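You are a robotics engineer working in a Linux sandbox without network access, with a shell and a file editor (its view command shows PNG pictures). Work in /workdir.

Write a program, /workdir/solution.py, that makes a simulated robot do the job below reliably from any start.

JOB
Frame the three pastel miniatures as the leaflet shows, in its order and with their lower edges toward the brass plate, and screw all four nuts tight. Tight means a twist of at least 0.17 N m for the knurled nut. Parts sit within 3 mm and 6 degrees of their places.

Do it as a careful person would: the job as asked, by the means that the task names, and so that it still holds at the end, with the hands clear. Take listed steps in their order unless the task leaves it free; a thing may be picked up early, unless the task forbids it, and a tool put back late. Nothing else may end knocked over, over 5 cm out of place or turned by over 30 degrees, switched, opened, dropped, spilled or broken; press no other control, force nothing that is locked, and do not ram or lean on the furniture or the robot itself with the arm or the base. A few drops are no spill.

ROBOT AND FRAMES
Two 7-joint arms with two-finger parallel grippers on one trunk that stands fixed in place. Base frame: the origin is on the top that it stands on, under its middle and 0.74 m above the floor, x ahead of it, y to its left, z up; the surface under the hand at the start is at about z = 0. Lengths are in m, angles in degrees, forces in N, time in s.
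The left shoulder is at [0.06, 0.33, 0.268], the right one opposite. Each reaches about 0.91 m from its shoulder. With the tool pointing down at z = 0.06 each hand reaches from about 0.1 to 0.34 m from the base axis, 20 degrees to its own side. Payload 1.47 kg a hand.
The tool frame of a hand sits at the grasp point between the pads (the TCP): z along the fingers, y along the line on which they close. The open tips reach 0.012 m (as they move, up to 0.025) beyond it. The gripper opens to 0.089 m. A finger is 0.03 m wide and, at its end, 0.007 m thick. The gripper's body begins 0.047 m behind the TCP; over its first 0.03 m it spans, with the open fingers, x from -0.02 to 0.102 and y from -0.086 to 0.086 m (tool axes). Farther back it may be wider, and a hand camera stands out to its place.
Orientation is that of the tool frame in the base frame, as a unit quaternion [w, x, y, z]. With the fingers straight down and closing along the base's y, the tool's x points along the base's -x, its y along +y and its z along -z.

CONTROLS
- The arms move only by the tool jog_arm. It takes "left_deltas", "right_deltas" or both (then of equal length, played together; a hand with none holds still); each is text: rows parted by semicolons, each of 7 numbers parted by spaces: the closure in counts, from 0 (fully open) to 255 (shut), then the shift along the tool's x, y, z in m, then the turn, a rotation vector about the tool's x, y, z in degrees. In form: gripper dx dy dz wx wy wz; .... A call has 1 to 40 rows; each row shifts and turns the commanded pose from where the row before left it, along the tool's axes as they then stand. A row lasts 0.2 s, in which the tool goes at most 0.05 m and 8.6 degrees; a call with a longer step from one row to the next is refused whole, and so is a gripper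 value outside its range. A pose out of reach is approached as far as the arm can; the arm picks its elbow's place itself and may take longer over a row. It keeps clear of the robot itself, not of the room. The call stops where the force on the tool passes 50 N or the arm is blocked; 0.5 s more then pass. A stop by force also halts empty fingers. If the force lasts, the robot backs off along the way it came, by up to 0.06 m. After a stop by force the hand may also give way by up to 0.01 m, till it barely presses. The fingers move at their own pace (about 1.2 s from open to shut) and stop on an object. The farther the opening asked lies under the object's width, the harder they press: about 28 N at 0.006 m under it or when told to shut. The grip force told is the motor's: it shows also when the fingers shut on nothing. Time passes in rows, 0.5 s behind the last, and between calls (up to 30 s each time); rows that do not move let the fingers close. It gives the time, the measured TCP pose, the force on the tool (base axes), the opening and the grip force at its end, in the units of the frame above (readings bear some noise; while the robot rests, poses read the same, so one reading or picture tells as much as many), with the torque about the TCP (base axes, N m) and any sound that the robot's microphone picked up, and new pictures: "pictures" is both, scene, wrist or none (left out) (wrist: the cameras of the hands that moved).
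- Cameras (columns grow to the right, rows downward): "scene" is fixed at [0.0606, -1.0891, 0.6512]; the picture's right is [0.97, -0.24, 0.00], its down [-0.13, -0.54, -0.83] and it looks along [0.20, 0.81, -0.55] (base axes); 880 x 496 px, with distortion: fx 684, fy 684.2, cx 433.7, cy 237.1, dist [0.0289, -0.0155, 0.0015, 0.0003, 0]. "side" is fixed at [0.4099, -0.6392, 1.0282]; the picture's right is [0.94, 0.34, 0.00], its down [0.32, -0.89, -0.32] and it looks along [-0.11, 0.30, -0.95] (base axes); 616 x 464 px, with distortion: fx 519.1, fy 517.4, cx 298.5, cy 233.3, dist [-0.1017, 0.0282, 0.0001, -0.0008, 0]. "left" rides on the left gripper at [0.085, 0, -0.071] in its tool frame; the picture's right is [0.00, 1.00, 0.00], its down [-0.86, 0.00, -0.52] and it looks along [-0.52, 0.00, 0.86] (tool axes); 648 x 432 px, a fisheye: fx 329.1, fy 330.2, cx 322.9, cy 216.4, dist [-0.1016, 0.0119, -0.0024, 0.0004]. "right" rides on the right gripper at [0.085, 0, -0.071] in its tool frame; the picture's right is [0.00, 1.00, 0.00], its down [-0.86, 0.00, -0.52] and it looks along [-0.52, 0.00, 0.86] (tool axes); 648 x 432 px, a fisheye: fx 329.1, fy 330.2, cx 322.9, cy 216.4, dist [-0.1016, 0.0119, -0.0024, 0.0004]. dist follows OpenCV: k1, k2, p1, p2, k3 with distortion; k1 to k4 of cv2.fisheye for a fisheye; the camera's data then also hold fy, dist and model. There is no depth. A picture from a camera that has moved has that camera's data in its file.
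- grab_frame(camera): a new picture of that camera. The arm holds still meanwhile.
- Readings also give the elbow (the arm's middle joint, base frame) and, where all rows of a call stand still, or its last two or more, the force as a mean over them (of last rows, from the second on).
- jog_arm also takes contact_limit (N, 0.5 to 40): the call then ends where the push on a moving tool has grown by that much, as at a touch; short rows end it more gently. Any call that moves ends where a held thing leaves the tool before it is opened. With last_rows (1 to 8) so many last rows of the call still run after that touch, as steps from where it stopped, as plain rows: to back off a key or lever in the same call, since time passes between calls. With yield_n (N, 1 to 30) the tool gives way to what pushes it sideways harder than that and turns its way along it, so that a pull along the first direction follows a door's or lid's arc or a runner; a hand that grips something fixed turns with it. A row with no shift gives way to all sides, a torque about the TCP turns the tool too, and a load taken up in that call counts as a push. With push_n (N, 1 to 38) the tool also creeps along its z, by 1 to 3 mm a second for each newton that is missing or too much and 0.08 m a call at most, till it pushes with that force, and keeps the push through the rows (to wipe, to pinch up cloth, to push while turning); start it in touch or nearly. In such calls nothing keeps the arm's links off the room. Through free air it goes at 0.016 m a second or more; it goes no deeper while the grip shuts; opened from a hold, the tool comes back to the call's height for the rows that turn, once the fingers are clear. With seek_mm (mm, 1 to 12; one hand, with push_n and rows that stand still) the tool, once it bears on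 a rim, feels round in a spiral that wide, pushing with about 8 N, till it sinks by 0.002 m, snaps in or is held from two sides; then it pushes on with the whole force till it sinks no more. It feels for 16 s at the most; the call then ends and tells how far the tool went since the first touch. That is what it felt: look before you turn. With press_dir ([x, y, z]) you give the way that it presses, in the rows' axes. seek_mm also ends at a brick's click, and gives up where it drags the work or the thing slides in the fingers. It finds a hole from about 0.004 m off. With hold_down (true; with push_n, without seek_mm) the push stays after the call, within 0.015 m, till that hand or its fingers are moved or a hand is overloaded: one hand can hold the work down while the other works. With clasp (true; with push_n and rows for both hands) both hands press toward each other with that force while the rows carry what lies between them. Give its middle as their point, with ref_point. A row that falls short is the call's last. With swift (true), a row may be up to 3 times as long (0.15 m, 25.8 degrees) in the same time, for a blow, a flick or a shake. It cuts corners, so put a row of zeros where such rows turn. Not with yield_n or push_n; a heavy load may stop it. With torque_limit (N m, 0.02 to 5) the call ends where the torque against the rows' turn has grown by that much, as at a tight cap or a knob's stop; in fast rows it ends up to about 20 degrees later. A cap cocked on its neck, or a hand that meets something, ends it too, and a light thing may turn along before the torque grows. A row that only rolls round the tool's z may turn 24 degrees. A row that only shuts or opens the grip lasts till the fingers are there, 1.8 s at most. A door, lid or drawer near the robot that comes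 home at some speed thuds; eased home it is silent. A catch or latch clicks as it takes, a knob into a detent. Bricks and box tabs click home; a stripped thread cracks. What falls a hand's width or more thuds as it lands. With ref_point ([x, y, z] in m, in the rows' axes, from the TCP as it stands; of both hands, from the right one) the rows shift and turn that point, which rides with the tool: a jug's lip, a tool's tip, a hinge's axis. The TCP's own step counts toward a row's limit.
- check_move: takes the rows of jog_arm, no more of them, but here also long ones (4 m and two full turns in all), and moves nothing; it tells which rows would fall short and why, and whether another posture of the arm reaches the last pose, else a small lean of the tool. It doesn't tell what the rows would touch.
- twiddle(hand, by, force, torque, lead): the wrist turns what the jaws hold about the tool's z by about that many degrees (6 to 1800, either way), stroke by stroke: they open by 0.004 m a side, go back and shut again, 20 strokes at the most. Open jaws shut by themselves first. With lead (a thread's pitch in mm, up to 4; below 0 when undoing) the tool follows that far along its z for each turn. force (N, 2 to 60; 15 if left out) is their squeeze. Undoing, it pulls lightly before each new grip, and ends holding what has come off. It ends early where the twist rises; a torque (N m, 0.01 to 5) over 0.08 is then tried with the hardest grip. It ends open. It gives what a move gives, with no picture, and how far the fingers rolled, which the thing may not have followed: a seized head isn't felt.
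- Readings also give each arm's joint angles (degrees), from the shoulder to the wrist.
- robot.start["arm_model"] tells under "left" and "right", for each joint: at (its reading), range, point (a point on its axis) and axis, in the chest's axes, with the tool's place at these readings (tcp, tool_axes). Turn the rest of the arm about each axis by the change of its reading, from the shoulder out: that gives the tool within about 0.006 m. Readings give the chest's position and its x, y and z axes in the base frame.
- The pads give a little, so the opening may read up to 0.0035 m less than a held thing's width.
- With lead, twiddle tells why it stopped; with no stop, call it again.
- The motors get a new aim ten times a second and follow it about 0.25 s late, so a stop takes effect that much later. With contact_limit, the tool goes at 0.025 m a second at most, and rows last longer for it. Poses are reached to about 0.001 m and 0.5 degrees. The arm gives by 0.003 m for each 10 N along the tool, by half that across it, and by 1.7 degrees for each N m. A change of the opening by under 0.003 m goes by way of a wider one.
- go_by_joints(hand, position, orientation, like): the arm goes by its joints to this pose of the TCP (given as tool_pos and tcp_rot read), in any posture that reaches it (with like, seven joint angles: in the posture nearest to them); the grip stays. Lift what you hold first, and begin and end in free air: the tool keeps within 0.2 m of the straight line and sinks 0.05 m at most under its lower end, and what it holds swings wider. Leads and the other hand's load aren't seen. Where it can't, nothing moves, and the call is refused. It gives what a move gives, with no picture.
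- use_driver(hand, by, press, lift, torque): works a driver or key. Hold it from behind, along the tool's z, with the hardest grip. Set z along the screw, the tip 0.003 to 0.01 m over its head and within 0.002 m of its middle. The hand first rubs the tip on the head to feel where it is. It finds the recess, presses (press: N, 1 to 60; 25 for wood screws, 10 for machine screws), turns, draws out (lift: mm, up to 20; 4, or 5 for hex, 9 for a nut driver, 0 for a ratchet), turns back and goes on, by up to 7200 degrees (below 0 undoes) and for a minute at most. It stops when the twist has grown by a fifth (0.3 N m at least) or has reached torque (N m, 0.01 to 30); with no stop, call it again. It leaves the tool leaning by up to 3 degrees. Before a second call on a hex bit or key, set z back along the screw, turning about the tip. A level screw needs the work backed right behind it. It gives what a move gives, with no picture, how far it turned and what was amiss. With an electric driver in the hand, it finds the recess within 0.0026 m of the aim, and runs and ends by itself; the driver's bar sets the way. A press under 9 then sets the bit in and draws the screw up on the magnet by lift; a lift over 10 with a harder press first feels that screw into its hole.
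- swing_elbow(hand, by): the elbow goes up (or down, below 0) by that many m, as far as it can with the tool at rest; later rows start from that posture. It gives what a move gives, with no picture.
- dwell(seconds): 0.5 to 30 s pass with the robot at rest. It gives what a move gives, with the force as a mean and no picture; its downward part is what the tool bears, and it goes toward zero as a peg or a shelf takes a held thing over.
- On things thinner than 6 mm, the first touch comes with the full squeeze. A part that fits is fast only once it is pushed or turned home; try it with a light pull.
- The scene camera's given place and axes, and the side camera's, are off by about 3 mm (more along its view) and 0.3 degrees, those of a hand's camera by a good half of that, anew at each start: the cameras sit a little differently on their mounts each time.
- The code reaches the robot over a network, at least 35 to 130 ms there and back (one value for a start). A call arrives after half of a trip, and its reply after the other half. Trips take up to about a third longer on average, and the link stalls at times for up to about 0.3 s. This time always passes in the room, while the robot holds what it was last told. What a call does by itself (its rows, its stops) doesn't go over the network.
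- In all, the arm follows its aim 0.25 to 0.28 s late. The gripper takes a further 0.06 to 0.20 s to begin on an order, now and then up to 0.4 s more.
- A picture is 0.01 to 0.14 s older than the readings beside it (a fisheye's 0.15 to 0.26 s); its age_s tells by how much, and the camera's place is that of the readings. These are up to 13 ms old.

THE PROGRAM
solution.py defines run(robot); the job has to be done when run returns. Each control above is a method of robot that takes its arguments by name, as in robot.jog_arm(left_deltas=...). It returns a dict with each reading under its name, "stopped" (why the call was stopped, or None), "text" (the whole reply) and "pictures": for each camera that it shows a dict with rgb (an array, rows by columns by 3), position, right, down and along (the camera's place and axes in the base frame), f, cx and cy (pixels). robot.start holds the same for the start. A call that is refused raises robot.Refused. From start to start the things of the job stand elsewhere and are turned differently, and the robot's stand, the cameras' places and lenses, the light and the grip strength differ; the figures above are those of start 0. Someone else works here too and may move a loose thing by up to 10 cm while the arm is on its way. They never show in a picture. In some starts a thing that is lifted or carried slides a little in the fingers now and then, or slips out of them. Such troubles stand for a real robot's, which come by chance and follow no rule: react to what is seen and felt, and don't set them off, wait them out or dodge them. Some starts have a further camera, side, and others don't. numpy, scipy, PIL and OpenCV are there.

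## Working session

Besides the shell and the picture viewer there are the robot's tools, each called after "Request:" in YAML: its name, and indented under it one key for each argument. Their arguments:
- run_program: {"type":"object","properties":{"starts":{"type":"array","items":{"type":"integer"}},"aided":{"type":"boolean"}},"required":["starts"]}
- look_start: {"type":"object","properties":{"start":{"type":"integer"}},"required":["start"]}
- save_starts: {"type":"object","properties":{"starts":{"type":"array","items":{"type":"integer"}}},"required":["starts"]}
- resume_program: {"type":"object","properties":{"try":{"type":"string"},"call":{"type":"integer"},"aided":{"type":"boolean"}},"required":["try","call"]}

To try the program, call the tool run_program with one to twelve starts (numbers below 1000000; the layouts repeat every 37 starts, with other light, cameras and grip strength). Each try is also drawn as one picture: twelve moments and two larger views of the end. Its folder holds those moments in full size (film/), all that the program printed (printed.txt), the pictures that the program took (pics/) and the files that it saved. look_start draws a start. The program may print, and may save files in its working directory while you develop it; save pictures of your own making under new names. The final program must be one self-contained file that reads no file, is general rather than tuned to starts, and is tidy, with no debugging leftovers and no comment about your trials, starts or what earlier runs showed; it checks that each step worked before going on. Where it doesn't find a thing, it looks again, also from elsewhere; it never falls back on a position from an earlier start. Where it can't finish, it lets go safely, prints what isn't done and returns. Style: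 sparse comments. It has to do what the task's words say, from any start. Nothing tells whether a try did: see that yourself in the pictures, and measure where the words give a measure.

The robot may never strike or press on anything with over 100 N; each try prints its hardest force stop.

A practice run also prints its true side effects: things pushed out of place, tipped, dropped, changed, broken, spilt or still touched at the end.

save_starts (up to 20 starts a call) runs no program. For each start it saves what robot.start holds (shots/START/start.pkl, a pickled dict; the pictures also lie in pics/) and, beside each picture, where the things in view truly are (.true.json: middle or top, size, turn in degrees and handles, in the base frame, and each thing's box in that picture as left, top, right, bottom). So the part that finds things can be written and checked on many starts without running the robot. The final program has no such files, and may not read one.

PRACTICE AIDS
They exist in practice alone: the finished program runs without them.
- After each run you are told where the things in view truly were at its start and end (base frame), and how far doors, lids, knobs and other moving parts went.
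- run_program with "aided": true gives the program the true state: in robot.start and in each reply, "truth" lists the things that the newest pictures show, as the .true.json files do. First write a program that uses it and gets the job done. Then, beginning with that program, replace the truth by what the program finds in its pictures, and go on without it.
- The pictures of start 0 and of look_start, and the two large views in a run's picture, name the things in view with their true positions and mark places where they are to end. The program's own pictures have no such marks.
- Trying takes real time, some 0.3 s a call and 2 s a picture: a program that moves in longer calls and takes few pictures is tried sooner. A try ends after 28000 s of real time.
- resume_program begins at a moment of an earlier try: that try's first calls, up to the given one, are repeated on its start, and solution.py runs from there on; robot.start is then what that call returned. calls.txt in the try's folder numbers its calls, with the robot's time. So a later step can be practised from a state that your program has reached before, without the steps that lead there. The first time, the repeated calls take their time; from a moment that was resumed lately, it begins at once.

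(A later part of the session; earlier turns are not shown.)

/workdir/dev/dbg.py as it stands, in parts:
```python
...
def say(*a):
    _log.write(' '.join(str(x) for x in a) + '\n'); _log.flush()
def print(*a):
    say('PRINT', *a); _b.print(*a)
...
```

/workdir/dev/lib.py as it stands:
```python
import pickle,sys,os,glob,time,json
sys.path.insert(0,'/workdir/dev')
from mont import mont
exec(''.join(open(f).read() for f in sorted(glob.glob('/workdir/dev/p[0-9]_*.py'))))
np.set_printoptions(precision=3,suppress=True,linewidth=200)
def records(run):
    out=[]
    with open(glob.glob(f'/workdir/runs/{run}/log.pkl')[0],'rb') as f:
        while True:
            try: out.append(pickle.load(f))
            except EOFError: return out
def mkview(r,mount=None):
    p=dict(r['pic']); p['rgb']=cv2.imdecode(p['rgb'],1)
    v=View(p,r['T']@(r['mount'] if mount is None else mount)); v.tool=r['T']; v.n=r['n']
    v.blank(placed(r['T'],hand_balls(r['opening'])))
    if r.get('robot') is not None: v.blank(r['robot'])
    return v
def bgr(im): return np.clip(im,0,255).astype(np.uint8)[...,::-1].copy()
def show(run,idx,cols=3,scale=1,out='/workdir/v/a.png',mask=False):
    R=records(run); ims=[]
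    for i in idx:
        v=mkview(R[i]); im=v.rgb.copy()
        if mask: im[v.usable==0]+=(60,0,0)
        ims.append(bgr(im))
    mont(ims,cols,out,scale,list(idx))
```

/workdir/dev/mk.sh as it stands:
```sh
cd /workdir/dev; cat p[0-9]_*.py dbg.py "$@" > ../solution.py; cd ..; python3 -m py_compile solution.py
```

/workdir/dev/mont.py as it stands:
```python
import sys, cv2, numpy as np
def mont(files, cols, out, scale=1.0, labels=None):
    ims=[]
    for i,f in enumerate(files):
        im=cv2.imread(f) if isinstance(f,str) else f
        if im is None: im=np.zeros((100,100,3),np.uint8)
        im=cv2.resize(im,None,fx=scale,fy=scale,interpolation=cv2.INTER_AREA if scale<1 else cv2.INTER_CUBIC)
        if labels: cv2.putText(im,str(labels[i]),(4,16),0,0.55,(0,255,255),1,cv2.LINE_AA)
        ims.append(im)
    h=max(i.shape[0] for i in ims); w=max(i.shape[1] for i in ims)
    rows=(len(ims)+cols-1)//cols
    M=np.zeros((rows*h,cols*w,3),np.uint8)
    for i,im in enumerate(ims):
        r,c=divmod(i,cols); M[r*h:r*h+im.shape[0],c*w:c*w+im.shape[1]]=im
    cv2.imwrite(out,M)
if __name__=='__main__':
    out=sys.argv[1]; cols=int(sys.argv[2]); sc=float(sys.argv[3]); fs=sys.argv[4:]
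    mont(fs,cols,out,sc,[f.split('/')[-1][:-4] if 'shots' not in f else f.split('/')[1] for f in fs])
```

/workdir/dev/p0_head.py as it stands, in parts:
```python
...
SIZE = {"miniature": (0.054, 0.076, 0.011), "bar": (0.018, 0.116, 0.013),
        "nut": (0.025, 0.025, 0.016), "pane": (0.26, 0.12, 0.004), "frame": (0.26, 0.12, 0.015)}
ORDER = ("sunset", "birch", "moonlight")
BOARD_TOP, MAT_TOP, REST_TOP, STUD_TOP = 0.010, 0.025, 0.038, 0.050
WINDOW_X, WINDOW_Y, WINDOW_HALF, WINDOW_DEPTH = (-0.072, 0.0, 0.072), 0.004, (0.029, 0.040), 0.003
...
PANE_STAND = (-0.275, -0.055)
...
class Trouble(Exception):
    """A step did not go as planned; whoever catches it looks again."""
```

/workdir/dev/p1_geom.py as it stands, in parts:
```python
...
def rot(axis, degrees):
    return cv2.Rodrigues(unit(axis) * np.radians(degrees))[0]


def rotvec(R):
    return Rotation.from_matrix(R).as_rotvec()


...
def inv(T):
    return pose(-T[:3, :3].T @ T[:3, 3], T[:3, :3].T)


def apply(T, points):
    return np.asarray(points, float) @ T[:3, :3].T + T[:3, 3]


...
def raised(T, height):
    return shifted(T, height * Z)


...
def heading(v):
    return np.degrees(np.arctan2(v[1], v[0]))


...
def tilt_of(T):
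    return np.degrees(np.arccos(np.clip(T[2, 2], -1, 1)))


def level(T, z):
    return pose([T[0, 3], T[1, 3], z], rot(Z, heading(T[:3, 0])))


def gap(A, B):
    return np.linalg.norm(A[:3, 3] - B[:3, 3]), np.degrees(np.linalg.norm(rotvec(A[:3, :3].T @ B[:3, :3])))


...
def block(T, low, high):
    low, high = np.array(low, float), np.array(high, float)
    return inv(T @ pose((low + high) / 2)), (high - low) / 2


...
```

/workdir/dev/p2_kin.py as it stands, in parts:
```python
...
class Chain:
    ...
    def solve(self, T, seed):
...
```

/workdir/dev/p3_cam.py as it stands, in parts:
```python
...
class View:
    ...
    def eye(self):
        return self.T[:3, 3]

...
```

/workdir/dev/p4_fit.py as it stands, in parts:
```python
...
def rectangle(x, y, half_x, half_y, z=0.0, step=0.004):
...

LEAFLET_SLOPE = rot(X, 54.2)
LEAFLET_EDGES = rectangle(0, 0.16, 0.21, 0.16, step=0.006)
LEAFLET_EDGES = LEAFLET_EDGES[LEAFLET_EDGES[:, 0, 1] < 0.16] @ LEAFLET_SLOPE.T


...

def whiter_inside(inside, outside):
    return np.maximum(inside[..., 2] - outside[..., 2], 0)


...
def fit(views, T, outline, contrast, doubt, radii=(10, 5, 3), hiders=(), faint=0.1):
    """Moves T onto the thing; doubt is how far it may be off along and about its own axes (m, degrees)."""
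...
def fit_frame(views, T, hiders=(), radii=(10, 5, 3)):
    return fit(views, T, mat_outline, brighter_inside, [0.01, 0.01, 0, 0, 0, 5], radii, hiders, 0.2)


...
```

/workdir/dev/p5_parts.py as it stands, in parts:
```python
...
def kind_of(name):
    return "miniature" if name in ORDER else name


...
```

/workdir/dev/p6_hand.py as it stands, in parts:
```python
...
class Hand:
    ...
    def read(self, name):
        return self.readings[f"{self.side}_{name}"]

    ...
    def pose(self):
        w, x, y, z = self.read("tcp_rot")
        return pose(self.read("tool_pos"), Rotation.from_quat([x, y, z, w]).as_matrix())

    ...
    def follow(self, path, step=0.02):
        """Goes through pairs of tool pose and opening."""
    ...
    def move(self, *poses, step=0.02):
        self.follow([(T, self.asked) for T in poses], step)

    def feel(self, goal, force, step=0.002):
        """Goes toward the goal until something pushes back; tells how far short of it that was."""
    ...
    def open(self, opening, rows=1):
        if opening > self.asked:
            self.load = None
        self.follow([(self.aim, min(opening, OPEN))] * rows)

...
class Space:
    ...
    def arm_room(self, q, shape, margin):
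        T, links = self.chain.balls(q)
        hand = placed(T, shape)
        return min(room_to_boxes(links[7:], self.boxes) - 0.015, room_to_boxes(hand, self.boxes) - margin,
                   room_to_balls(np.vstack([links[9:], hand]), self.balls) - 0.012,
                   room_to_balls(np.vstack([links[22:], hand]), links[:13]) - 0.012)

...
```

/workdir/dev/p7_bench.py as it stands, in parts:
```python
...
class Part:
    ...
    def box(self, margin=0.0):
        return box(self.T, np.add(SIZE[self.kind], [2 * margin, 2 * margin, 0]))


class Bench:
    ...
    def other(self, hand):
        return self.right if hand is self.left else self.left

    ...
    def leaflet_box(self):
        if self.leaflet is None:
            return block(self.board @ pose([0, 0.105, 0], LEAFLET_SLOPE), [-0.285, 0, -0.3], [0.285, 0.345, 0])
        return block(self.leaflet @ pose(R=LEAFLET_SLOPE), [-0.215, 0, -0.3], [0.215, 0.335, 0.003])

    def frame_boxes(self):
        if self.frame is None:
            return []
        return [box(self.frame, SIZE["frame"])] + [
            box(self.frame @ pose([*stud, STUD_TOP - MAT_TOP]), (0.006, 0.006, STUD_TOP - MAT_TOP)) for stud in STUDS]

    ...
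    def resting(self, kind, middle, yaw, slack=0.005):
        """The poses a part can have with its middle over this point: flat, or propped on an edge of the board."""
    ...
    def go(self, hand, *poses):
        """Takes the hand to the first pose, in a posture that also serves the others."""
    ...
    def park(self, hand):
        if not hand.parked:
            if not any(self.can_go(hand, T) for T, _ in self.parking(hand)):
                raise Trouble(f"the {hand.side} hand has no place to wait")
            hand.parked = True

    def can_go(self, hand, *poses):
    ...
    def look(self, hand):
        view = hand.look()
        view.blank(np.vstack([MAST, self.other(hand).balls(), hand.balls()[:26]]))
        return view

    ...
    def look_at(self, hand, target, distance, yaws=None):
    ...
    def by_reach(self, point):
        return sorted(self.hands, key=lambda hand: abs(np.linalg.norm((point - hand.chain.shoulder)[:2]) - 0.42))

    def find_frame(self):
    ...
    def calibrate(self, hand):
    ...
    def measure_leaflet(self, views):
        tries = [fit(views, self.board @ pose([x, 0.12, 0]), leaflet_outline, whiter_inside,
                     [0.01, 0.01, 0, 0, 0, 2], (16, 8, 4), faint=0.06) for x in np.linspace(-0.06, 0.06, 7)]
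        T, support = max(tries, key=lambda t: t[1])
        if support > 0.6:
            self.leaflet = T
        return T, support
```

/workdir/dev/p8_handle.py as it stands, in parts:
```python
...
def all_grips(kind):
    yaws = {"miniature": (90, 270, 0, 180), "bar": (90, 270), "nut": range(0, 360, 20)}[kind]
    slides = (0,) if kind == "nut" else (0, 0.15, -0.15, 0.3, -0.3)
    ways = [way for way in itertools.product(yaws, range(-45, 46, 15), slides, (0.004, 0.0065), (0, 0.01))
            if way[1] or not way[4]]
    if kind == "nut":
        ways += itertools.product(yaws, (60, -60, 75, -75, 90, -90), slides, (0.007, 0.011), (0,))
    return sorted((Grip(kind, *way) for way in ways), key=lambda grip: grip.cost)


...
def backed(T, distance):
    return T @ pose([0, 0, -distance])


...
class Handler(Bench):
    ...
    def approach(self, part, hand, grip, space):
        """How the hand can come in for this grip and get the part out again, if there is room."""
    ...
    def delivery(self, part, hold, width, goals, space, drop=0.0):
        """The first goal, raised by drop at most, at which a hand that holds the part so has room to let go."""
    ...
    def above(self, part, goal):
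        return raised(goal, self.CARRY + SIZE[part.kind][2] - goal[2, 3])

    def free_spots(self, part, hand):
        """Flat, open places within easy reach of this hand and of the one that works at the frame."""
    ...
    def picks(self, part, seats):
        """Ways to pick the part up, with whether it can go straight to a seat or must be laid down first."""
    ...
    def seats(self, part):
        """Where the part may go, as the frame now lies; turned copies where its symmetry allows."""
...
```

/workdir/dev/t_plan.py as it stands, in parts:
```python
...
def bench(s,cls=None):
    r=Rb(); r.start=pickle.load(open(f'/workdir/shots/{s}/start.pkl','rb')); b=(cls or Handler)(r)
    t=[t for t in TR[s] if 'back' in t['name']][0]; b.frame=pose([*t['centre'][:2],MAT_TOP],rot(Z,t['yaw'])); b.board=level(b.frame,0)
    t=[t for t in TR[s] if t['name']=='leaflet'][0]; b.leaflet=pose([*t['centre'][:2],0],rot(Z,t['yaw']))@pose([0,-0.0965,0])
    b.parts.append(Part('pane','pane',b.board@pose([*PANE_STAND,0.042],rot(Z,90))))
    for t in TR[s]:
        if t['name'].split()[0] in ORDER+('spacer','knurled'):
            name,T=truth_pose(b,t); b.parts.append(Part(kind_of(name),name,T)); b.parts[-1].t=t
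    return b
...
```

View /workdir/v/a.png

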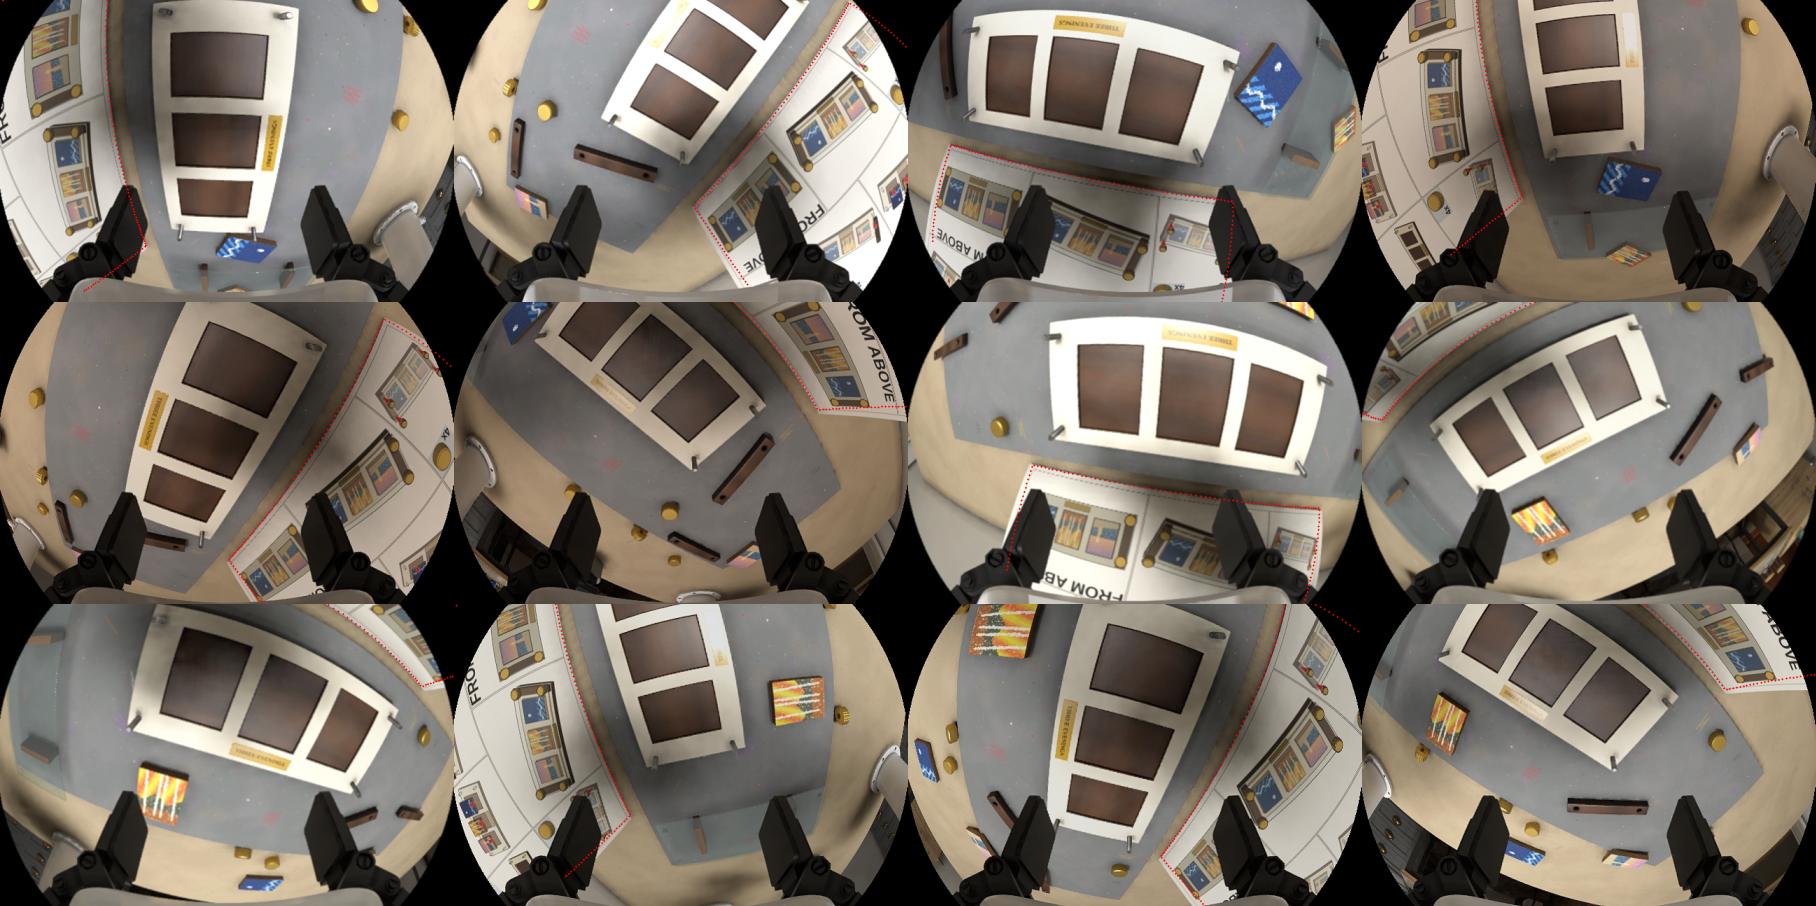

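```bash
cd /workdir/dev; cat > /tmp/a.py <<'E'
__name__='x'
exec(open('/workdir/dev/t_plan.py').read())
for s in (11,27):
    b=bench(s); L=b.leaflet; R=records('008_start%d'%s)
    V=[mkview(r,[q for q in R if q['side']==r['side']][-1]['mount']) for r in R]
    for a in (0,4,8,12):
        T,su=fit(V,L@pose([0,0.004,0],rot(X,a)),leaflet_outline,whiter_inside,[0.01,0.01,0.003,5,0,2],(10,6,3,3),faint=0.06)
        E=inv(L)@T; print(a,E[:3,3]*1000,np.degrees(rotvec(E[:3,:3])),su)
E
python3 /tmp/a.py
```

```text
0 [1.037 1.289 5.505] [ 6.136  0.    -0.055] 0.98740554
4 [1.018 1.299 5.489] [ 6.184  0.002 -0.052] 0.98740554
8 [0.999 1.308 5.476] [ 6.23   0.003 -0.05 ] 0.988665
12 [0.98  1.318 5.46 ] [ 6.281  0.005 -0.048] 0.988665
0 [-0.411  0.771  6.195] [ 5.953 -0.    -0.331] 0.9744898
4 [-0.417  0.782  6.178] [ 6.031  0.011 -0.324] 0.9744898
8 [-0.415  0.795  6.157] [ 6.099  0.022 -0.318] 0.9744572
12 [-0.421  0.809  6.136] [ 6.181  0.033 -0.312] 0.97573435
```

```bash
cd /workdir/dev; 
python3 - <<'E'
s=open('p4_fit.py').read()
s=s.replace('''LEAFLET_SLOPE = rot(X, 54.2)
LEAFLET_EDGES = rectangle(0, 0.16, 0.21, 0.16, step=0.006)
LEAFLET_EDGES = LEAFLET_EDGES[LEAFLET_EDGES[:, 0, 1] < 0.16] @ LEAFLET_SLOPE.T
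''','''LEAFLET_SLOPE = rot(X, 60)
LEAFLET_EDGES = rectangle(0, 0.1485, 0.21, 0.1485, step=0.006)
LEAFLET_EDGES = LEAFLET_EDGES[LEAFLET_EDGES[:, 0, 1] < 0.2] @ LEAFLET_SLOPE.T
''')
s=s.replace('''def whiter_inside(''','''def box_outline(size, creases=False, bevel=0.0003):
    half, edges = np.array(size) / 2, []
    for (a, b, c), sb, sc in itertools.product(((0, 1, 2), (1, 0, 2), (2, 0, 1)), (1, -1), (1, -1)):
        along, out = np.eye(3)[a], sb * np.eye(3)[b] + sc * np.eye(3)[c]
        steps = np.linspace(0.0025 - half[a], half[a] - 0.0025, int(size[a] / (0.003 if size[a] > 0.03 else 0.002)) - 1)
        edges.append((b, sb, c, sc, np.array([[out * (half - bevel) + s * along - half[2] * Z, along, out]
                                              for s in steps])))

    def outline(eye):
        e = eye + half[2] * Z
        facing = [(int(sb * e[b] > half[b]) + int(sc * e[c] > half[c]), creases and c == 2 and sc == 1, rows)
                  for b, sb, c, sc, rows in edges]
        return np.vstack([rows for front, top, rows in facing if front == 1 or (front == 2 and top)])
    return outline


def nut_outline(eye, chamfer=0.0012):
    r, t = SIZE["nut"][0] / 2, SIZE["nut"][2]
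    turn = np.linspace(0, 2 * np.pi, 48, endpoint=False)
    out, along = np.c_[np.cos(turn), np.sin(turn), 0 * turn], np.c_[-np.sin(turn), np.cos(turn), 0 * turn]
    faces, rows = [Z, out + Z, out, out - Z, -Z], []
    for i, (radius, z) in enumerate(((r - chamfer, 0), (r, -chamfer), (r, chamfer - t), (r - chamfer, -t))):
        points = radius * out + z * Z
        before, after = (((eye - points) * face).sum(1) > 0 for face in faces[i:i + 2])
        rows.append(np.stack([points, along, faces[i] + faces[i + 1] + 0 * out], 1)[before != after])
    if np.hypot(*eye[:2]) > 3 * r:
        for side in (1, -1):
            n = rot(Z, heading(eye) + side * np.degrees(np.arccos(r / np.hypot(*eye[:2])))) @ X
            rows.append([[r * n + z * Z, Z, n] for z in np.linspace(-0.003, 0.003 - t, 6)])
    return np.vstack(rows)


def other_colour(inside, outside):
    return np.linalg.norm(inside - outside, axis=-1) / np.sqrt(3)


def whiter_inside(''')
open('p4_fit.py','w').write(s)
s=open('p7_bench.py').read()
s=s.replace('''block(self.board @ pose([0, 0.105, 0], LEAFLET_SLOPE), [-0.285, 0, -0.3], [0.285, 0.345, 0])''','''block(self.board @ pose([0, 0.105, 0.006], LEAFLET_SLOPE), [-0.285, -0.007, -0.3], [0.285, 0.31, 0])''')
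s=s.replace('''[-0.215, 0, -0.3], [0.215, 0.335, 0.003])''','''[-0.213, -0.007, -0.3], [0.213, 0.3, 0.003])''')
s=s.replace("self.board @ pose([x, 0.12, 0]), leaflet_outline","self.board @ pose([x, 0.12, 0.006]), leaflet_outline")
s=s.replace("if support > 0.6:\n            self.leaflet = T\n        return T, support","if support > 0.75:\n            self.leaflet = T\n        return T, support")
open('p7_bench.py','w').write(s)
s=open('t_plan.py').read()
s=s.replace("pose([0,-0.0965,0])","pose([0,-0.0955,0.006])")
open('t_plan.py','w').write(s)
s=open('p8_handle.py').read()
s=s.replace('"nut": range(0, 360, 20)','"nut": range(0, 360, 15)')
s+='''
    def reach_for(self, part):
        """Brings a hand over the part; tells how it will take it, and whether it can then go straight to a seat."""
        for pick, direct in itertools.islice(self.picks(part, self.seats(part)), 12):
            self.park(self.other(pick.hand))
            pick.hand.open(pick.opening)
            if self.can_go(pick.hand, pick.hover, pick.grasp):
                return pick, direct
        raise Trouble(f"no hand can get at the {part.name}")

    def sidestep(self, hand):
        space, shape = self.space(hand), hand.shape()
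        for side in (0.05, -0.05, 0.025, -0.025):
            T = raised(hand.aim @ pose([0, side, 0]), 0.01)
            q = hand.chain.solve(T, hand.joints)
            if q is not None and space.arm_room(q, shape, 0.012) > 0:
                return hand.move(T, step=0.04)

    def take(self, part):
        for _ in range(3):
            pick, direct = self.reach_for(part)
            hand, expected = pick.hand, part.T
            views = [self.look(hand)]
            self.sidestep(hand)
            views.append(self.look(hand))
            self.locate(part, views)
            distance, angle = gap(expected, part.T)
            pick = self.approach(part, hand, pick.grip, self.space(hand, part))
            if not pick or distance > 0.03 or angle > 12:
                continue
            hand.move(pick.hover, backed(pick.grasp, 0.05), backed(pick.grasp, 0.028), step=0.03)
            expected = part.T
            self.locate(part, [self.look(hand)], views)
            distance, angle = gap(expected, part.T)
            if distance < 0.003 and angle < 6:
                break
            hand.move(pick.hover, step=0.03)
        else:
            raise Trouble(f"the {part.name} does not stay where it was seen")
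        hand.follow([(backed(part.T @ pick.grip.T, 0.026), pick.opening)])
        if hand.feel(part.T @ pick.grip.T, 4) > 0.002:
            raise Trouble(f"the fingers met something on their way to the {part.name}")
        hand.open(pick.grip.width - 0.01, rows=3)
        if not hand.holds or abs(hand.read("opening") - pick.grip.width + 0.001) > 0.003:
            raise Trouble(f"the fingers did not close on the {part.name}")
        hand.load, hand.hold = part, inv(hand.aim) @ part.T
        part.last, part.T, part.seat = part.T, None, None
        hand.move(raised(hand.aim, 0.004), *pick.exits, step=0.012)
        return hand, pick.grip, direct

    def let_go(self, hand, by):
        part, T = hand.load, hand.pose @ hand.hold
        hand.open(hand.read("opening") + by, rows=2)
        part.T = T
        hand.move(backed(hand.aim, 0.02), raised(backed(hand.aim, 0.03), 0.055), step=0.02)

    def lay_down(self, hand, grip):
        part = hand.load
        spots = [T @ grip.lean for T in self.free_spots(part, hand)]
        goal = self.delivery(part, hand.hold, grip.width, spots, self.space(hand), self.DROP)
        if goal is None:
            raise Trouble(f"there is no place to lay the {part.name} down")
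        self.go(hand, self.above(part, goal) @ inv(hand.hold), goal @ inv(hand.hold))
        self.gauge(hand, self.look(hand))
        T = goal @ inv(hand.hold)
        hand.move(raised(T, 0.012), step=0.025)
        hand.feel(raised(T, -0.002), 3)
        self.let_go(hand, 0.012)
        middle = apply(part.T, [0, 0, -SIZE[part.kind][2] / 2])
        part.T = self.resting(part.kind, middle, heading(part.T[:3, 0]))[0]

    def line_up(self, hand, grip, entry):
        """Brings the held part to just above where it enters its seat; gives the seat in the frame's axes."""
        part = hand.load
        goal = self.delivery(part, hand.hold, grip.width, self.seats(part), self.space(hand))
        if goal is None:
            raise Trouble(f"the {part.name} cannot reach its seat")
        seat = inv(self.frame) @ goal
        self.go(hand, self.above(part, goal) @ inv(hand.hold), goal @ inv(hand.hold))
        for height in (0.012, 0.004):
            view = self.look(hand)
            self.gauge(hand, view)
            self.check_frame([view])
            hand.move(raised(self.frame @ seat, entry + height) @ inv(hand.hold), step=0.015)
        return seat

    def check_frame(self, views):
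        hiders = [p.box(0.001) for p in self.parts if p.seat is not None and p.kind != "pane"]
        hiders += [box(raised(h.pose @ h.hold, 0.001), np.add(SIZE[h.load.kind], 0.002)) for h in self.hands
                   if h.load and h.load.kind != "pane"]
        T, support = fit_frame(views, self.frame, hiders + self.frame_boxes()[1:], (6, 3, 3))
        if support < 0.6:
            raise Trouble("the frame is not where it was")
        self.frame = T
        for part in self.parts:
            if part.seat is not None:
                part.T = T @ part.seat
        return support

    def insert(self, hand, grip):
        part = hand.load
        entry = WINDOW_DEPTH if part.kind == "miniature" else STUD_TOP - MAT_TOP
        seat = self.line_up(hand, grip, entry)
        short = hand.feel(raised(self.frame @ seat, -0.003) @ inv(hand.hold), 5)
        self.let_go(hand, 0.007 if part.kind == "miniature" else 0.005)
        part.seat = seat
        return short
'''
open('p8_handle.py','w').write(s)
E
cat > aid.py <<'E'
def truth_pose(b,t):
    n=t['name'].split()[0]; name={'spacer':'bar','knurled':'nut'}.get(n,n); kind=kind_of(name); c=np.array(t['centre']); h=SIZE[kind][2]
    if t['tilt']>80:
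        R=rot(Z,t['yaw'])@rot(X,90); R=R if R[:,2]@b.board[:3,1]<0 else R@rot(X,180)
        return name,pose(c+R[:,2]*h/2,R)
    H=b.resting(kind,c,t['yaw'])
    return name,min(H,key=lambda T:abs(tilt_of(T)-t['tilt'])+1000*abs((T[:3,3]-T[:3,2]*h/2)[2]-c[2]))
def truth_parts(b):
    return [truth_pose(b,t) for t in _TRUTH['now'] if t['name'].split()[0] in ORDER+('spacer','knurled')]
E
cat > e7.py <<'E'
def _locate(self,part,views,earlier=()):
    c=[T for n,T in truth_parts(self) if n==part.name]
    if not c: raise Trouble('gone')
    T=min(c,key=lambda T:gap(T,part.T)[0])
    if part.kind=='nut' and tilt_of(T)<5: T=pose(T[:3,3],rot(Z,heading(part.T[:3,0])))
    if part.kind=='bar' and gap(T,part.T)[1]>90: T=T@pose(R=rot(Z,180))
    part.T=T
Handler.locate=_locate
Handler.gauge=lambda self,hand,view: None
def run(robot):
    b = Handler(robot); b.find_frame()
    b.parts.append(Part('pane','pane',b.board@pose([*PANE_STAND,0.042],rot(Z,90))))
    hands = b.by_reach(b.frame[:3,3])[::-1]
    spots = [apply(b.board,[x,y,0]) for x,y in ((-0.28,-0.12),(0,-0.22),(0.27,-0.26),(0.3,-0.02))]
    seen=[]
    for h in hands:
        V=b.calibrate(h); b.board=level(b.frame,0)
        if b.leaflet is None: T,su=b.measure_leaflet(V); say('leaflet',apply(inv(b.board),T[:3,3]),su)
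        for p in spots:
            if b.by_reach(p)[0] is h:
                b.look_at(h,p,0.33)
                for n,T in truth_parts(b):
                    if all(gap(T,q.T)[0]>0.01 for q in b.parts): b.parts.append(Part(kind_of(n),n,T))
    say(len(b.parts),'parts')
    for kind in ('miniature','bar','nut'):
        for p in [p for p in b.parts if p.kind==kind]:
            for attempt in range(2):
                try:
                    say('PART',p.name,p.T[:3,3],'tilt %.0f'%tilt_of(p.T))
                    hand,grip,direct=b.take(p); say('took',hand.side,grip.pitch,'%.1f'%grip.cost,direct)
                    if direct and kind!='nut':
                        say('inserted, short',b.insert(hand,grip)); b.look(hand); break
                    if direct: b.line_up(hand,grip,0.0); hand.move(raised(hand.aim,0.03))
                    b.lay_down(hand,grip); b.look(hand)
                    if kind=='nut': break
                except Trouble as e:
                    say('TROUBLE',e)
                    for h in b.hands:
                        if not h.parked: h.open(h.read('opening')+0.01); h.move(raised(h.aim,0.06))
                    if p.T is None: p.T=p.last
    say('done', _time.time()-_T0)
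E
sh mk.sh aid.py e7.py
```

```text
(no output)
```

Request:
run_program:
  starts: [11,27,4]
  aided: true

```text
start 11: the program ran to its end; ended at 401 s after 297 calls; force stops 0; side effects: none; picture: runs/009_start11/film.png
truly, at the start (base frame, m): sunset miniature middle [0.295, -0.221, 0.016], turned 101.0 degrees; birch miniature middle [0.38, 0.523, 0.016], turned -137.0 degrees; moonlight miniature middle [0.385, 0.332, 0.016], turned 69.0 degrees; spacer bar middle [0.409, -0.035, 0.017], turned 103.0 degrees; spacer bar middle [0.25, -0.113, 0.017], turned 2.0 degrees; acrylic pane middle [0.373, 0.425, 0.04], turned 0.0 degrees; knurled nut middle [0.292, -0.013, 0.018], turned 167.0 degrees; knurled nut middle [0.181, -0.125, 0.008], turned -83.0 degrees; knurled nut middle [0.209, -0.017, 0.012], turned 90.0 degrees; knurled nut middle [0.198, 0.113, 0.008], turned 118.0 degrees; frame back middle [0.428, 0.15, 0.03], turned -90.0 degrees; framing work board middle [0.373, 0.15, 0.019], turned -90.0 degrees; leaflet middle [0.641, 0.155, 0.133], turned -90.0 degrees
truly, at the end (base frame, m): sunset miniature middle [0.432, 0.222, 0.028], turned -90.0 degrees; birch miniature middle [0.431, 0.15, 0.028], turned -90.0 degrees; moonlight miniature middle [0.432, 0.078, 0.028], turned -90.0 degrees; spacer bar middle [0.428, 0.269, 0.032], turned -90.0 degrees; spacer bar middle [0.428, 0.031, 0.032], turned -90.0 degrees; acrylic pane middle [0.373, 0.425, 0.04], turned 0.0 degrees; knurled nut middle [0.309, -0.03, 0.018], turned 5.0 degrees; knurled nut middle [0.188, -0.089, 0.008], turned 0.0 degrees; knurled nut middle [0.065, -0.134, 0.008], turned 23.0 degrees; knurled nut middle [0.127, -0.13, 0.008],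 turned 0.0 degrees; framing work board middle [0.373, 0.15, 0.019], turned -90.0 degrees; frame back middle [0.428, 0.15, 0.03], turned -90.0 degrees

start 27: the program ran to its end; ended at 373 s after 295 calls; force stops 0; side effects: none; picture: runs/009_start27/film.png
truly, at the start (base frame, m): sunset miniature middle [0.609, -0.583, 0.015], turned -114.0 degrees; birch miniature middle [0.391, -0.267, 0.016], turned -45.0 degrees; moonlight miniature middle [0.413, -0.549, 0.006], turned 49.0 degrees; spacer bar middle [0.745, -0.523, 0.017], turned 46.0 degrees; spacer bar middle [0.59, -0.43, 0.017], turned 78.0 degrees; acrylic pane middle [0.317, -0.072, 0.04], turned 45.0 degrees; knurled nut middle [0.747, -0.344, 0.018], turned -125.0 degrees; knurled nut middle [0.431, -0.416, 0.012], turned -146.0 degrees; knurled nut middle [0.309, -0.3, 0.012], turned -46.0 degrees; knurled nut middle [0.459, -0.476, 0.008], turned 64.0 degrees; leaflet middle [0.688, -0.064, 0.133], turned -46.0 degrees; frame back middle [0.55, -0.228, 0.03], turned -45.0 degrees; framing work board middle [0.511, -0.267, 0.019], turned -45.0 degrees
truly, at the end (base frame, m): sunset miniature middle [0.503, -0.174, 0.028], turned -45.0 degrees; birch miniature middle [0.554, -0.225, 0.028], turned -45.0 degrees; moonlight miniature middle [0.605, -0.275, 0.028], turned -45.0 degrees; spacer bar middle [0.466, -0.144, 0.032], turned -45.0 degrees; spacer bar middle [0.635, -0.311, 0.032], turned -45.0 degrees; acrylic pane middle [0.317, -0.072, 0.04], turned 45.0 degrees; knurled nut middle [0.424, -0.581, 0.008], turned 10.0 degrees; knurled nut middle [0.495, -0.398, 0.018], turned 1.0 degrees; knurled nut middle [0.478, -0.325, 0.018], turned -30.0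 degrees; knurled nut middle [0.466, -0.511, 0.008], turned 0.0 degrees; framing work board middle [0.511, -0.267, 0.019], turned -45.0 degrees; frame back middle [0.55, -0.228, 0.03], turned -45.0 degrees

start 4: the program ran to its end; ended at 478 s after 378 calls; force stops 0; side effects: none; picture: runs/009_start4/film.png
truly, at the start (base frame, m): sunset miniature middle [0.209, -0.291, 0.016], turned -43.0 degrees; birch miniature middle [0.047, -0.488, 0.006], turned 29.0 degrees; moonlight miniature middle [0.201, -0.195, 0.016], turned 108.0 degrees; spacer bar middle [0.067, -0.177, 0.007], turned 155.0 degrees; spacer bar middle [0.242, -0.625, 0.017], turned 53.0 degrees; acrylic pane middle [0.273, 0.025, 0.04], turned 0.0 degrees; knurled nut middle [0.434, -0.515, 0.012], turned -68.0 degrees; knurled nut middle [0.345, -0.454, 0.018], turned 7.0 degrees; knurled nut middle [0.278, -0.536, 0.018], turned 2.0 degrees; knurled nut middle [0.391, -0.572, 0.018], turned -1.0 degrees; leaflet middle [0.551, -0.27, 0.133], turned -89.0 degrees; frame back middle [0.328, -0.25, 0.03], turned -90.0 degrees; framing work board middle [0.273, -0.25, 0.019], turned -90.0 degrees
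truly, at the end (base frame, m): sunset miniature middle [0.207, -0.291, 0.016], turned -43.0 degrees; birch miniature middle [0.2, -0.647, 0.013], turned -117.0 degrees; moonlight miniature middle [0.201, -0.193, 0.016], turned 107.0 degrees; spacer bar middle [0.071, -0.181, 0.007], turned 150.0 degrees; spacer bar middle [0.243, -0.624, 0.017], turned 53.0 degrees; acrylic pane middle [0.273, 0.025, 0.04], turned 0.0 degrees; knurled nut middle [0.048, -0.77, 0.008], turned -28.0 degrees; knurled nut middle [0.189, -0.75, 0.008], turned 0.0 degrees; knurled nut middle [-0.051, -0.75, 0.008], turned 0.0 degrees; knurled nut middle [0.349, -0.67, 0.008], turned 0.0 degrees; frame back middle [0.328, -0.25, 0.03], turned -90.0 degrees; framing work board middle [0.273, -0.25, 0.019], turned -90.0 degrees; leaflet middle [0.551, -0.27, 0.133], turned -89.0 degrees
```

```bash
cd /workdir
for s in 11 27 4; do echo == $s; grep -v "^  " runs/009_start$s/log.txt | cut -c1-150 | tr '\n' ';' | sed 's/PART/\nPART/g'; echo; grep '!!' runs/009_start$s/log.txt | cut -c1-260; done
```

```text
== 11
leaflet [-0.0041  0.1175  0.006 ] 1.0;10 parts;
PART sunset [ 0.295 -0.221  0.021] tilt 0;took left 0 0.5 True;inserted, short 0.005228854102244329;
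PART birch [0.38  0.523 0.021] tilt 0;took left 0 1.4 True;inserted, short 0.004928854006082416;
PART moonlight [0.385 0.332 0.021] tilt 0;took left 0 2.2 True;inserted, short 0.004966714040402713;
PART bar [ 0.409 -0.035  0.023] tilt 0;took left 0 0.5 True;inserted, short 0.026099999755305414;
PART bar [ 0.25  -0.113  0.023] tilt 0;took left 0 0.5 True;inserted, short 0.026799999729696246;
PART nut [ 0.292 -0.013  0.026] tilt 0;took left 0 0.5 True;
PART nut [ 0.181 -0.125  0.016] tilt 0;took left 0 0.5 True;
PART nut [ 0.201 -0.017  0.012] tilt 90;took left -75 6.3 False;TROUBLE the nut slipped out of the fingers;
PART nut [ 0.201 -0.017  0.012] tilt 90;TROUBLE no hand can get at the nut;
PART nut [0.198 0.113 0.016] tilt 0;took left 0 0.5 True;done 473.8913526535034;
   !! l go_by_joints the nut slipped out of the fingers swing<go<lay_down<run o 0.0149 [ 0.1154 -0.1296  0.1053]
== 27
leaflet [-0.0197  0.1175  0.006 ] 1.0;10 parts;
PART sunset [ 0.6081 -0.5839  0.0198] tilt 14;took right 0 0.5 True;inserted, short 0.004728854088346918;
PART birch [ 0.391 -0.267  0.021] tilt 0;took right 0 0.5 True;inserted, short 0.0058288540219530935;
PART moonlight [ 0.413 -0.549  0.011] tilt 0;took right 0 0.5 True;inserted, short 0.0037288539860546033;
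PART bar [ 0.745 -0.523  0.023] tilt 0;took right 0 0.5 True;inserted, short 0.003299999776263947;
PART bar [ 0.59  -0.43   0.023] tilt 0;took right 0 0.5 True;inserted, short 0.003099999749643721;
PART nut [ 0.747 -0.344  0.026] tilt 0;took right 0 0.5 True;
PART nut [ 0.4283 -0.4187  0.0195] tilt 29;took right 0 0.5 False;
PART nut [ 0.3032 -0.3056  0.012 ] tilt 90;took right -60 4.8 False;
PART nut [ 0.459 -0.476  0.016] tilt 0;took right 0 0.5 True;done 469.2418727874756;
== 4
leaflet [0.0218 0.1274 0.006 ] 1.0;10 parts;
PART sunset [ 0.209 -0.291  0.021] tilt 0;took right 0 0.5 True;TROUBLE go_by_joints was refused: it found no way there; nothing moved;
PART sunset [ 0.209 -0.291  0.021] tilt 0;took right 0 0.5 True;TROUBLE go_by_joints was refused: it found no way there; nothing moved;
PART birch [ 0.047 -0.488  0.011] tilt 0;took right 0 0.5 True;TROUBLE go_by_joints was refused: it found no way there; nothing moved;
PART birch [ 0.047 -0.488  0.011] tilt 0;TROUBLE no hand can get at the birch;
PART moonlight [ 0.201 -0.195  0.021] tilt 0;took right 0 0.8 True;TROUBLE go_by_joints was refused: it found no way there; nothing moved;
PART moonlight [ 0.201 -0.195  0.021] tilt 0;took right 0 0.8 True;TROUBLE go_by_joints was refused: it found no way there; nothing moved;
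PART bar [ 0.067 -0.177  0.013] tilt 0;took right 0 0.5 True;TROUBLE go_by_joints was refused: it found no way there; nothing moved;
PART bar [ 0.067 -0.177  0.013] tilt 0;took right 0 0.5 True;TROUBLE go_by_joints was refused: it found no way there; nothing moved;
PART bar [ 0.242 -0.625  0.023] tilt 0;TROUBLE the fingers met something on their way to the bar;
PART bar [ 0.243 -0.624  0.023] tilt 0;TROUBLE the fingers met something on their way to the bar;
PART nut [ 0.4382 -0.515   0.0196] tilt 31;took right 0 0.5 True;
PART nut [ 0.345 -0.454  0.026] tilt 0;took right 0 0.5 True;
PART nut [ 0.278 -0.536  0.026] tilt 0;took right 0 0.5 True;
PART nut [ 0.391 -0.572  0.026] tilt 0;took right 0 0.5 True;done 533.5181050300598;
   !! r go_by_joints go_by_joints was refused: it found no way there; nothing moved swing<go<line_up<insert o 0.054 [ 0.2092 -0.2914  0.1112]
   !! r go_by_joints go_by_joints was refused: it found no way there; nothing moved swing<go<line_up<insert o 0.054 [ 0.2092 -0.2914  0.1112]
   !! r go_by_joints go_by_joints was refused: it found no way there; nothing moved swing<go<line_up<insert o 0.054 [ 0.2092 -0.2914  0.1112]
   !! r go_by_joints go_by_joints was refused: it found no way there; nothing moved swing<go<line_up<insert o 0.054 [ 0.2092 -0.2914  0.1112]
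   !! r go_by_joints go_by_joints was refused: it found no way there; nothing moved swing<go<line_up<insert o 0.0539 [ 0.2077 -0.2911  0.111 ]
   !! r go_by_joints go_by_joints was refused: it found no way there; nothing moved swing<go<line_up<insert o 0.0539 [ 0.2077 -0.2911  0.111 ]
   !! r go_by_joints go_by_joints was refused: it found no way there; nothing moved swing<go<line_up<insert o 0.0539 [ 0.2077 -0.2911  0.111 ]
   !! r go_by_joints go_by_joints was refused: it found no way there; nothing moved swing<go<line_up<insert o 0.0539 [ 0.2077 -0.2911  0.111 ]
   !! r go_by_joints go_by_joints was refused: it found no way there; nothing moved swing<go<line_up<insert o 0.054 [ 0.1822 -0.6423  0.1649]
   !! r go_by_joints go_by_joints was refused: it found no way there; nothing moved swing<go<line_up<insert o 0.054 [ 0.1822 -0.6423  0.1649]
   !! r go_by_joints go_by_joints was refused: it found no way there; nothing moved swing<go<line_up<insert o 0.054 [ 0.1822 -0.6423  0.1649]
   !! r go_by_joints go_by_joints was refused: it found no way there; nothing moved swing<go<line_up<insert o 0.054 [ 0.1822 -0.6423  0.1649]
   !! r go_by_joints go_by_joints was refused: it found no way there; nothing moved swing<go<line_up<insert o 0.0538 [ 0.2015 -0.1947  0.1137]
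   !! r go_by_joints go_by_joints was refused: it found no way there; nothing moved swing<go<line_up<insert o 0.0538 [ 0.2015 -0.1947  0.1137]
   !! r go_by_joints go_by_joints was refused: it found no way there; nothing moved swing<go<line_up<insert o 0.0538 [ 0.2015 -0.1947  0.1137]
   !! r go_by_joints go_by_joints was refused: it found no way there; nothing moved swing<go<line_up<insert o 0.0538 [ 0.2015 -0.1947  0.1137]
   !! r go_by_joints go_by_joints was refused: it found no way there; nothing moved swing<go<line_up<insert o 0.0539 [ 0.2017 -0.1944  0.1131]
   !! r go_by_joints go_by_joints was refused: it found no way there; nothing moved swing<go<line_up<insert o 0.0539 [ 0.2017 -0.1944  0.1131]
   !! r go_by_joints go_by_joints was refused: it found no way there; nothing moved swing<go<line_up<insert o 0.0539 [ 0.2017 -0.1944  0.1131]
   !! r go_by_joints go_by_joints was refused: it found no way there; nothing moved swing<go<line_up<insert o 0.0539 [ 0.2017 -0.1944  0.1131]
   !! r go_by_joints go_by_joints was refused: it found no way there; nothing moved swing<go<line_up<insert o 0.018 [ 0.0673 -0.1775  0.114 ]
   !! r go_by_joints go_by_joints was refused: it found no way there; nothing moved swing<go<line_up<insert o 0.018 [ 0.0673 -0.1775  0.114 ]
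   !! r go_by_joints go_by_joints was refused: it found no way there; nothing moved swing<go<line_up<insert o 0.018 [ 0.0673 -0.1775  0.114 ]
   !! r go_by_joints go_by_joints was refused: it found no way there; nothing moved swing<go<line_up<insert o 0.018 [ 0.0673 -0.1775  0.114 ]
   !! r go_by_joints go_by_joints was refused: it found no way there; nothing moved swing<go<line_up<insert o 0.0182 [ 0.0708 -0.1794  0.1143]
   !! r go_by_joints go_by_joints was refused: it found no way there; nothing moved swing<go<line_up<insert o 0.0182 [ 0.0708 -0.1794  0.1143]
   !! r go_by_joints go_by_joints was refused: it found no way there; nothing moved swing<go<line_up<insert o 0.0182 [ 0.0708 -0.1794  0.1143]
   !! r go_by_joints go_by_joints was refused: it found no way there; nothing moved swing<go<line_up<insert o 0.0182 [ 0.0708 -0.1794  0.1143]
```

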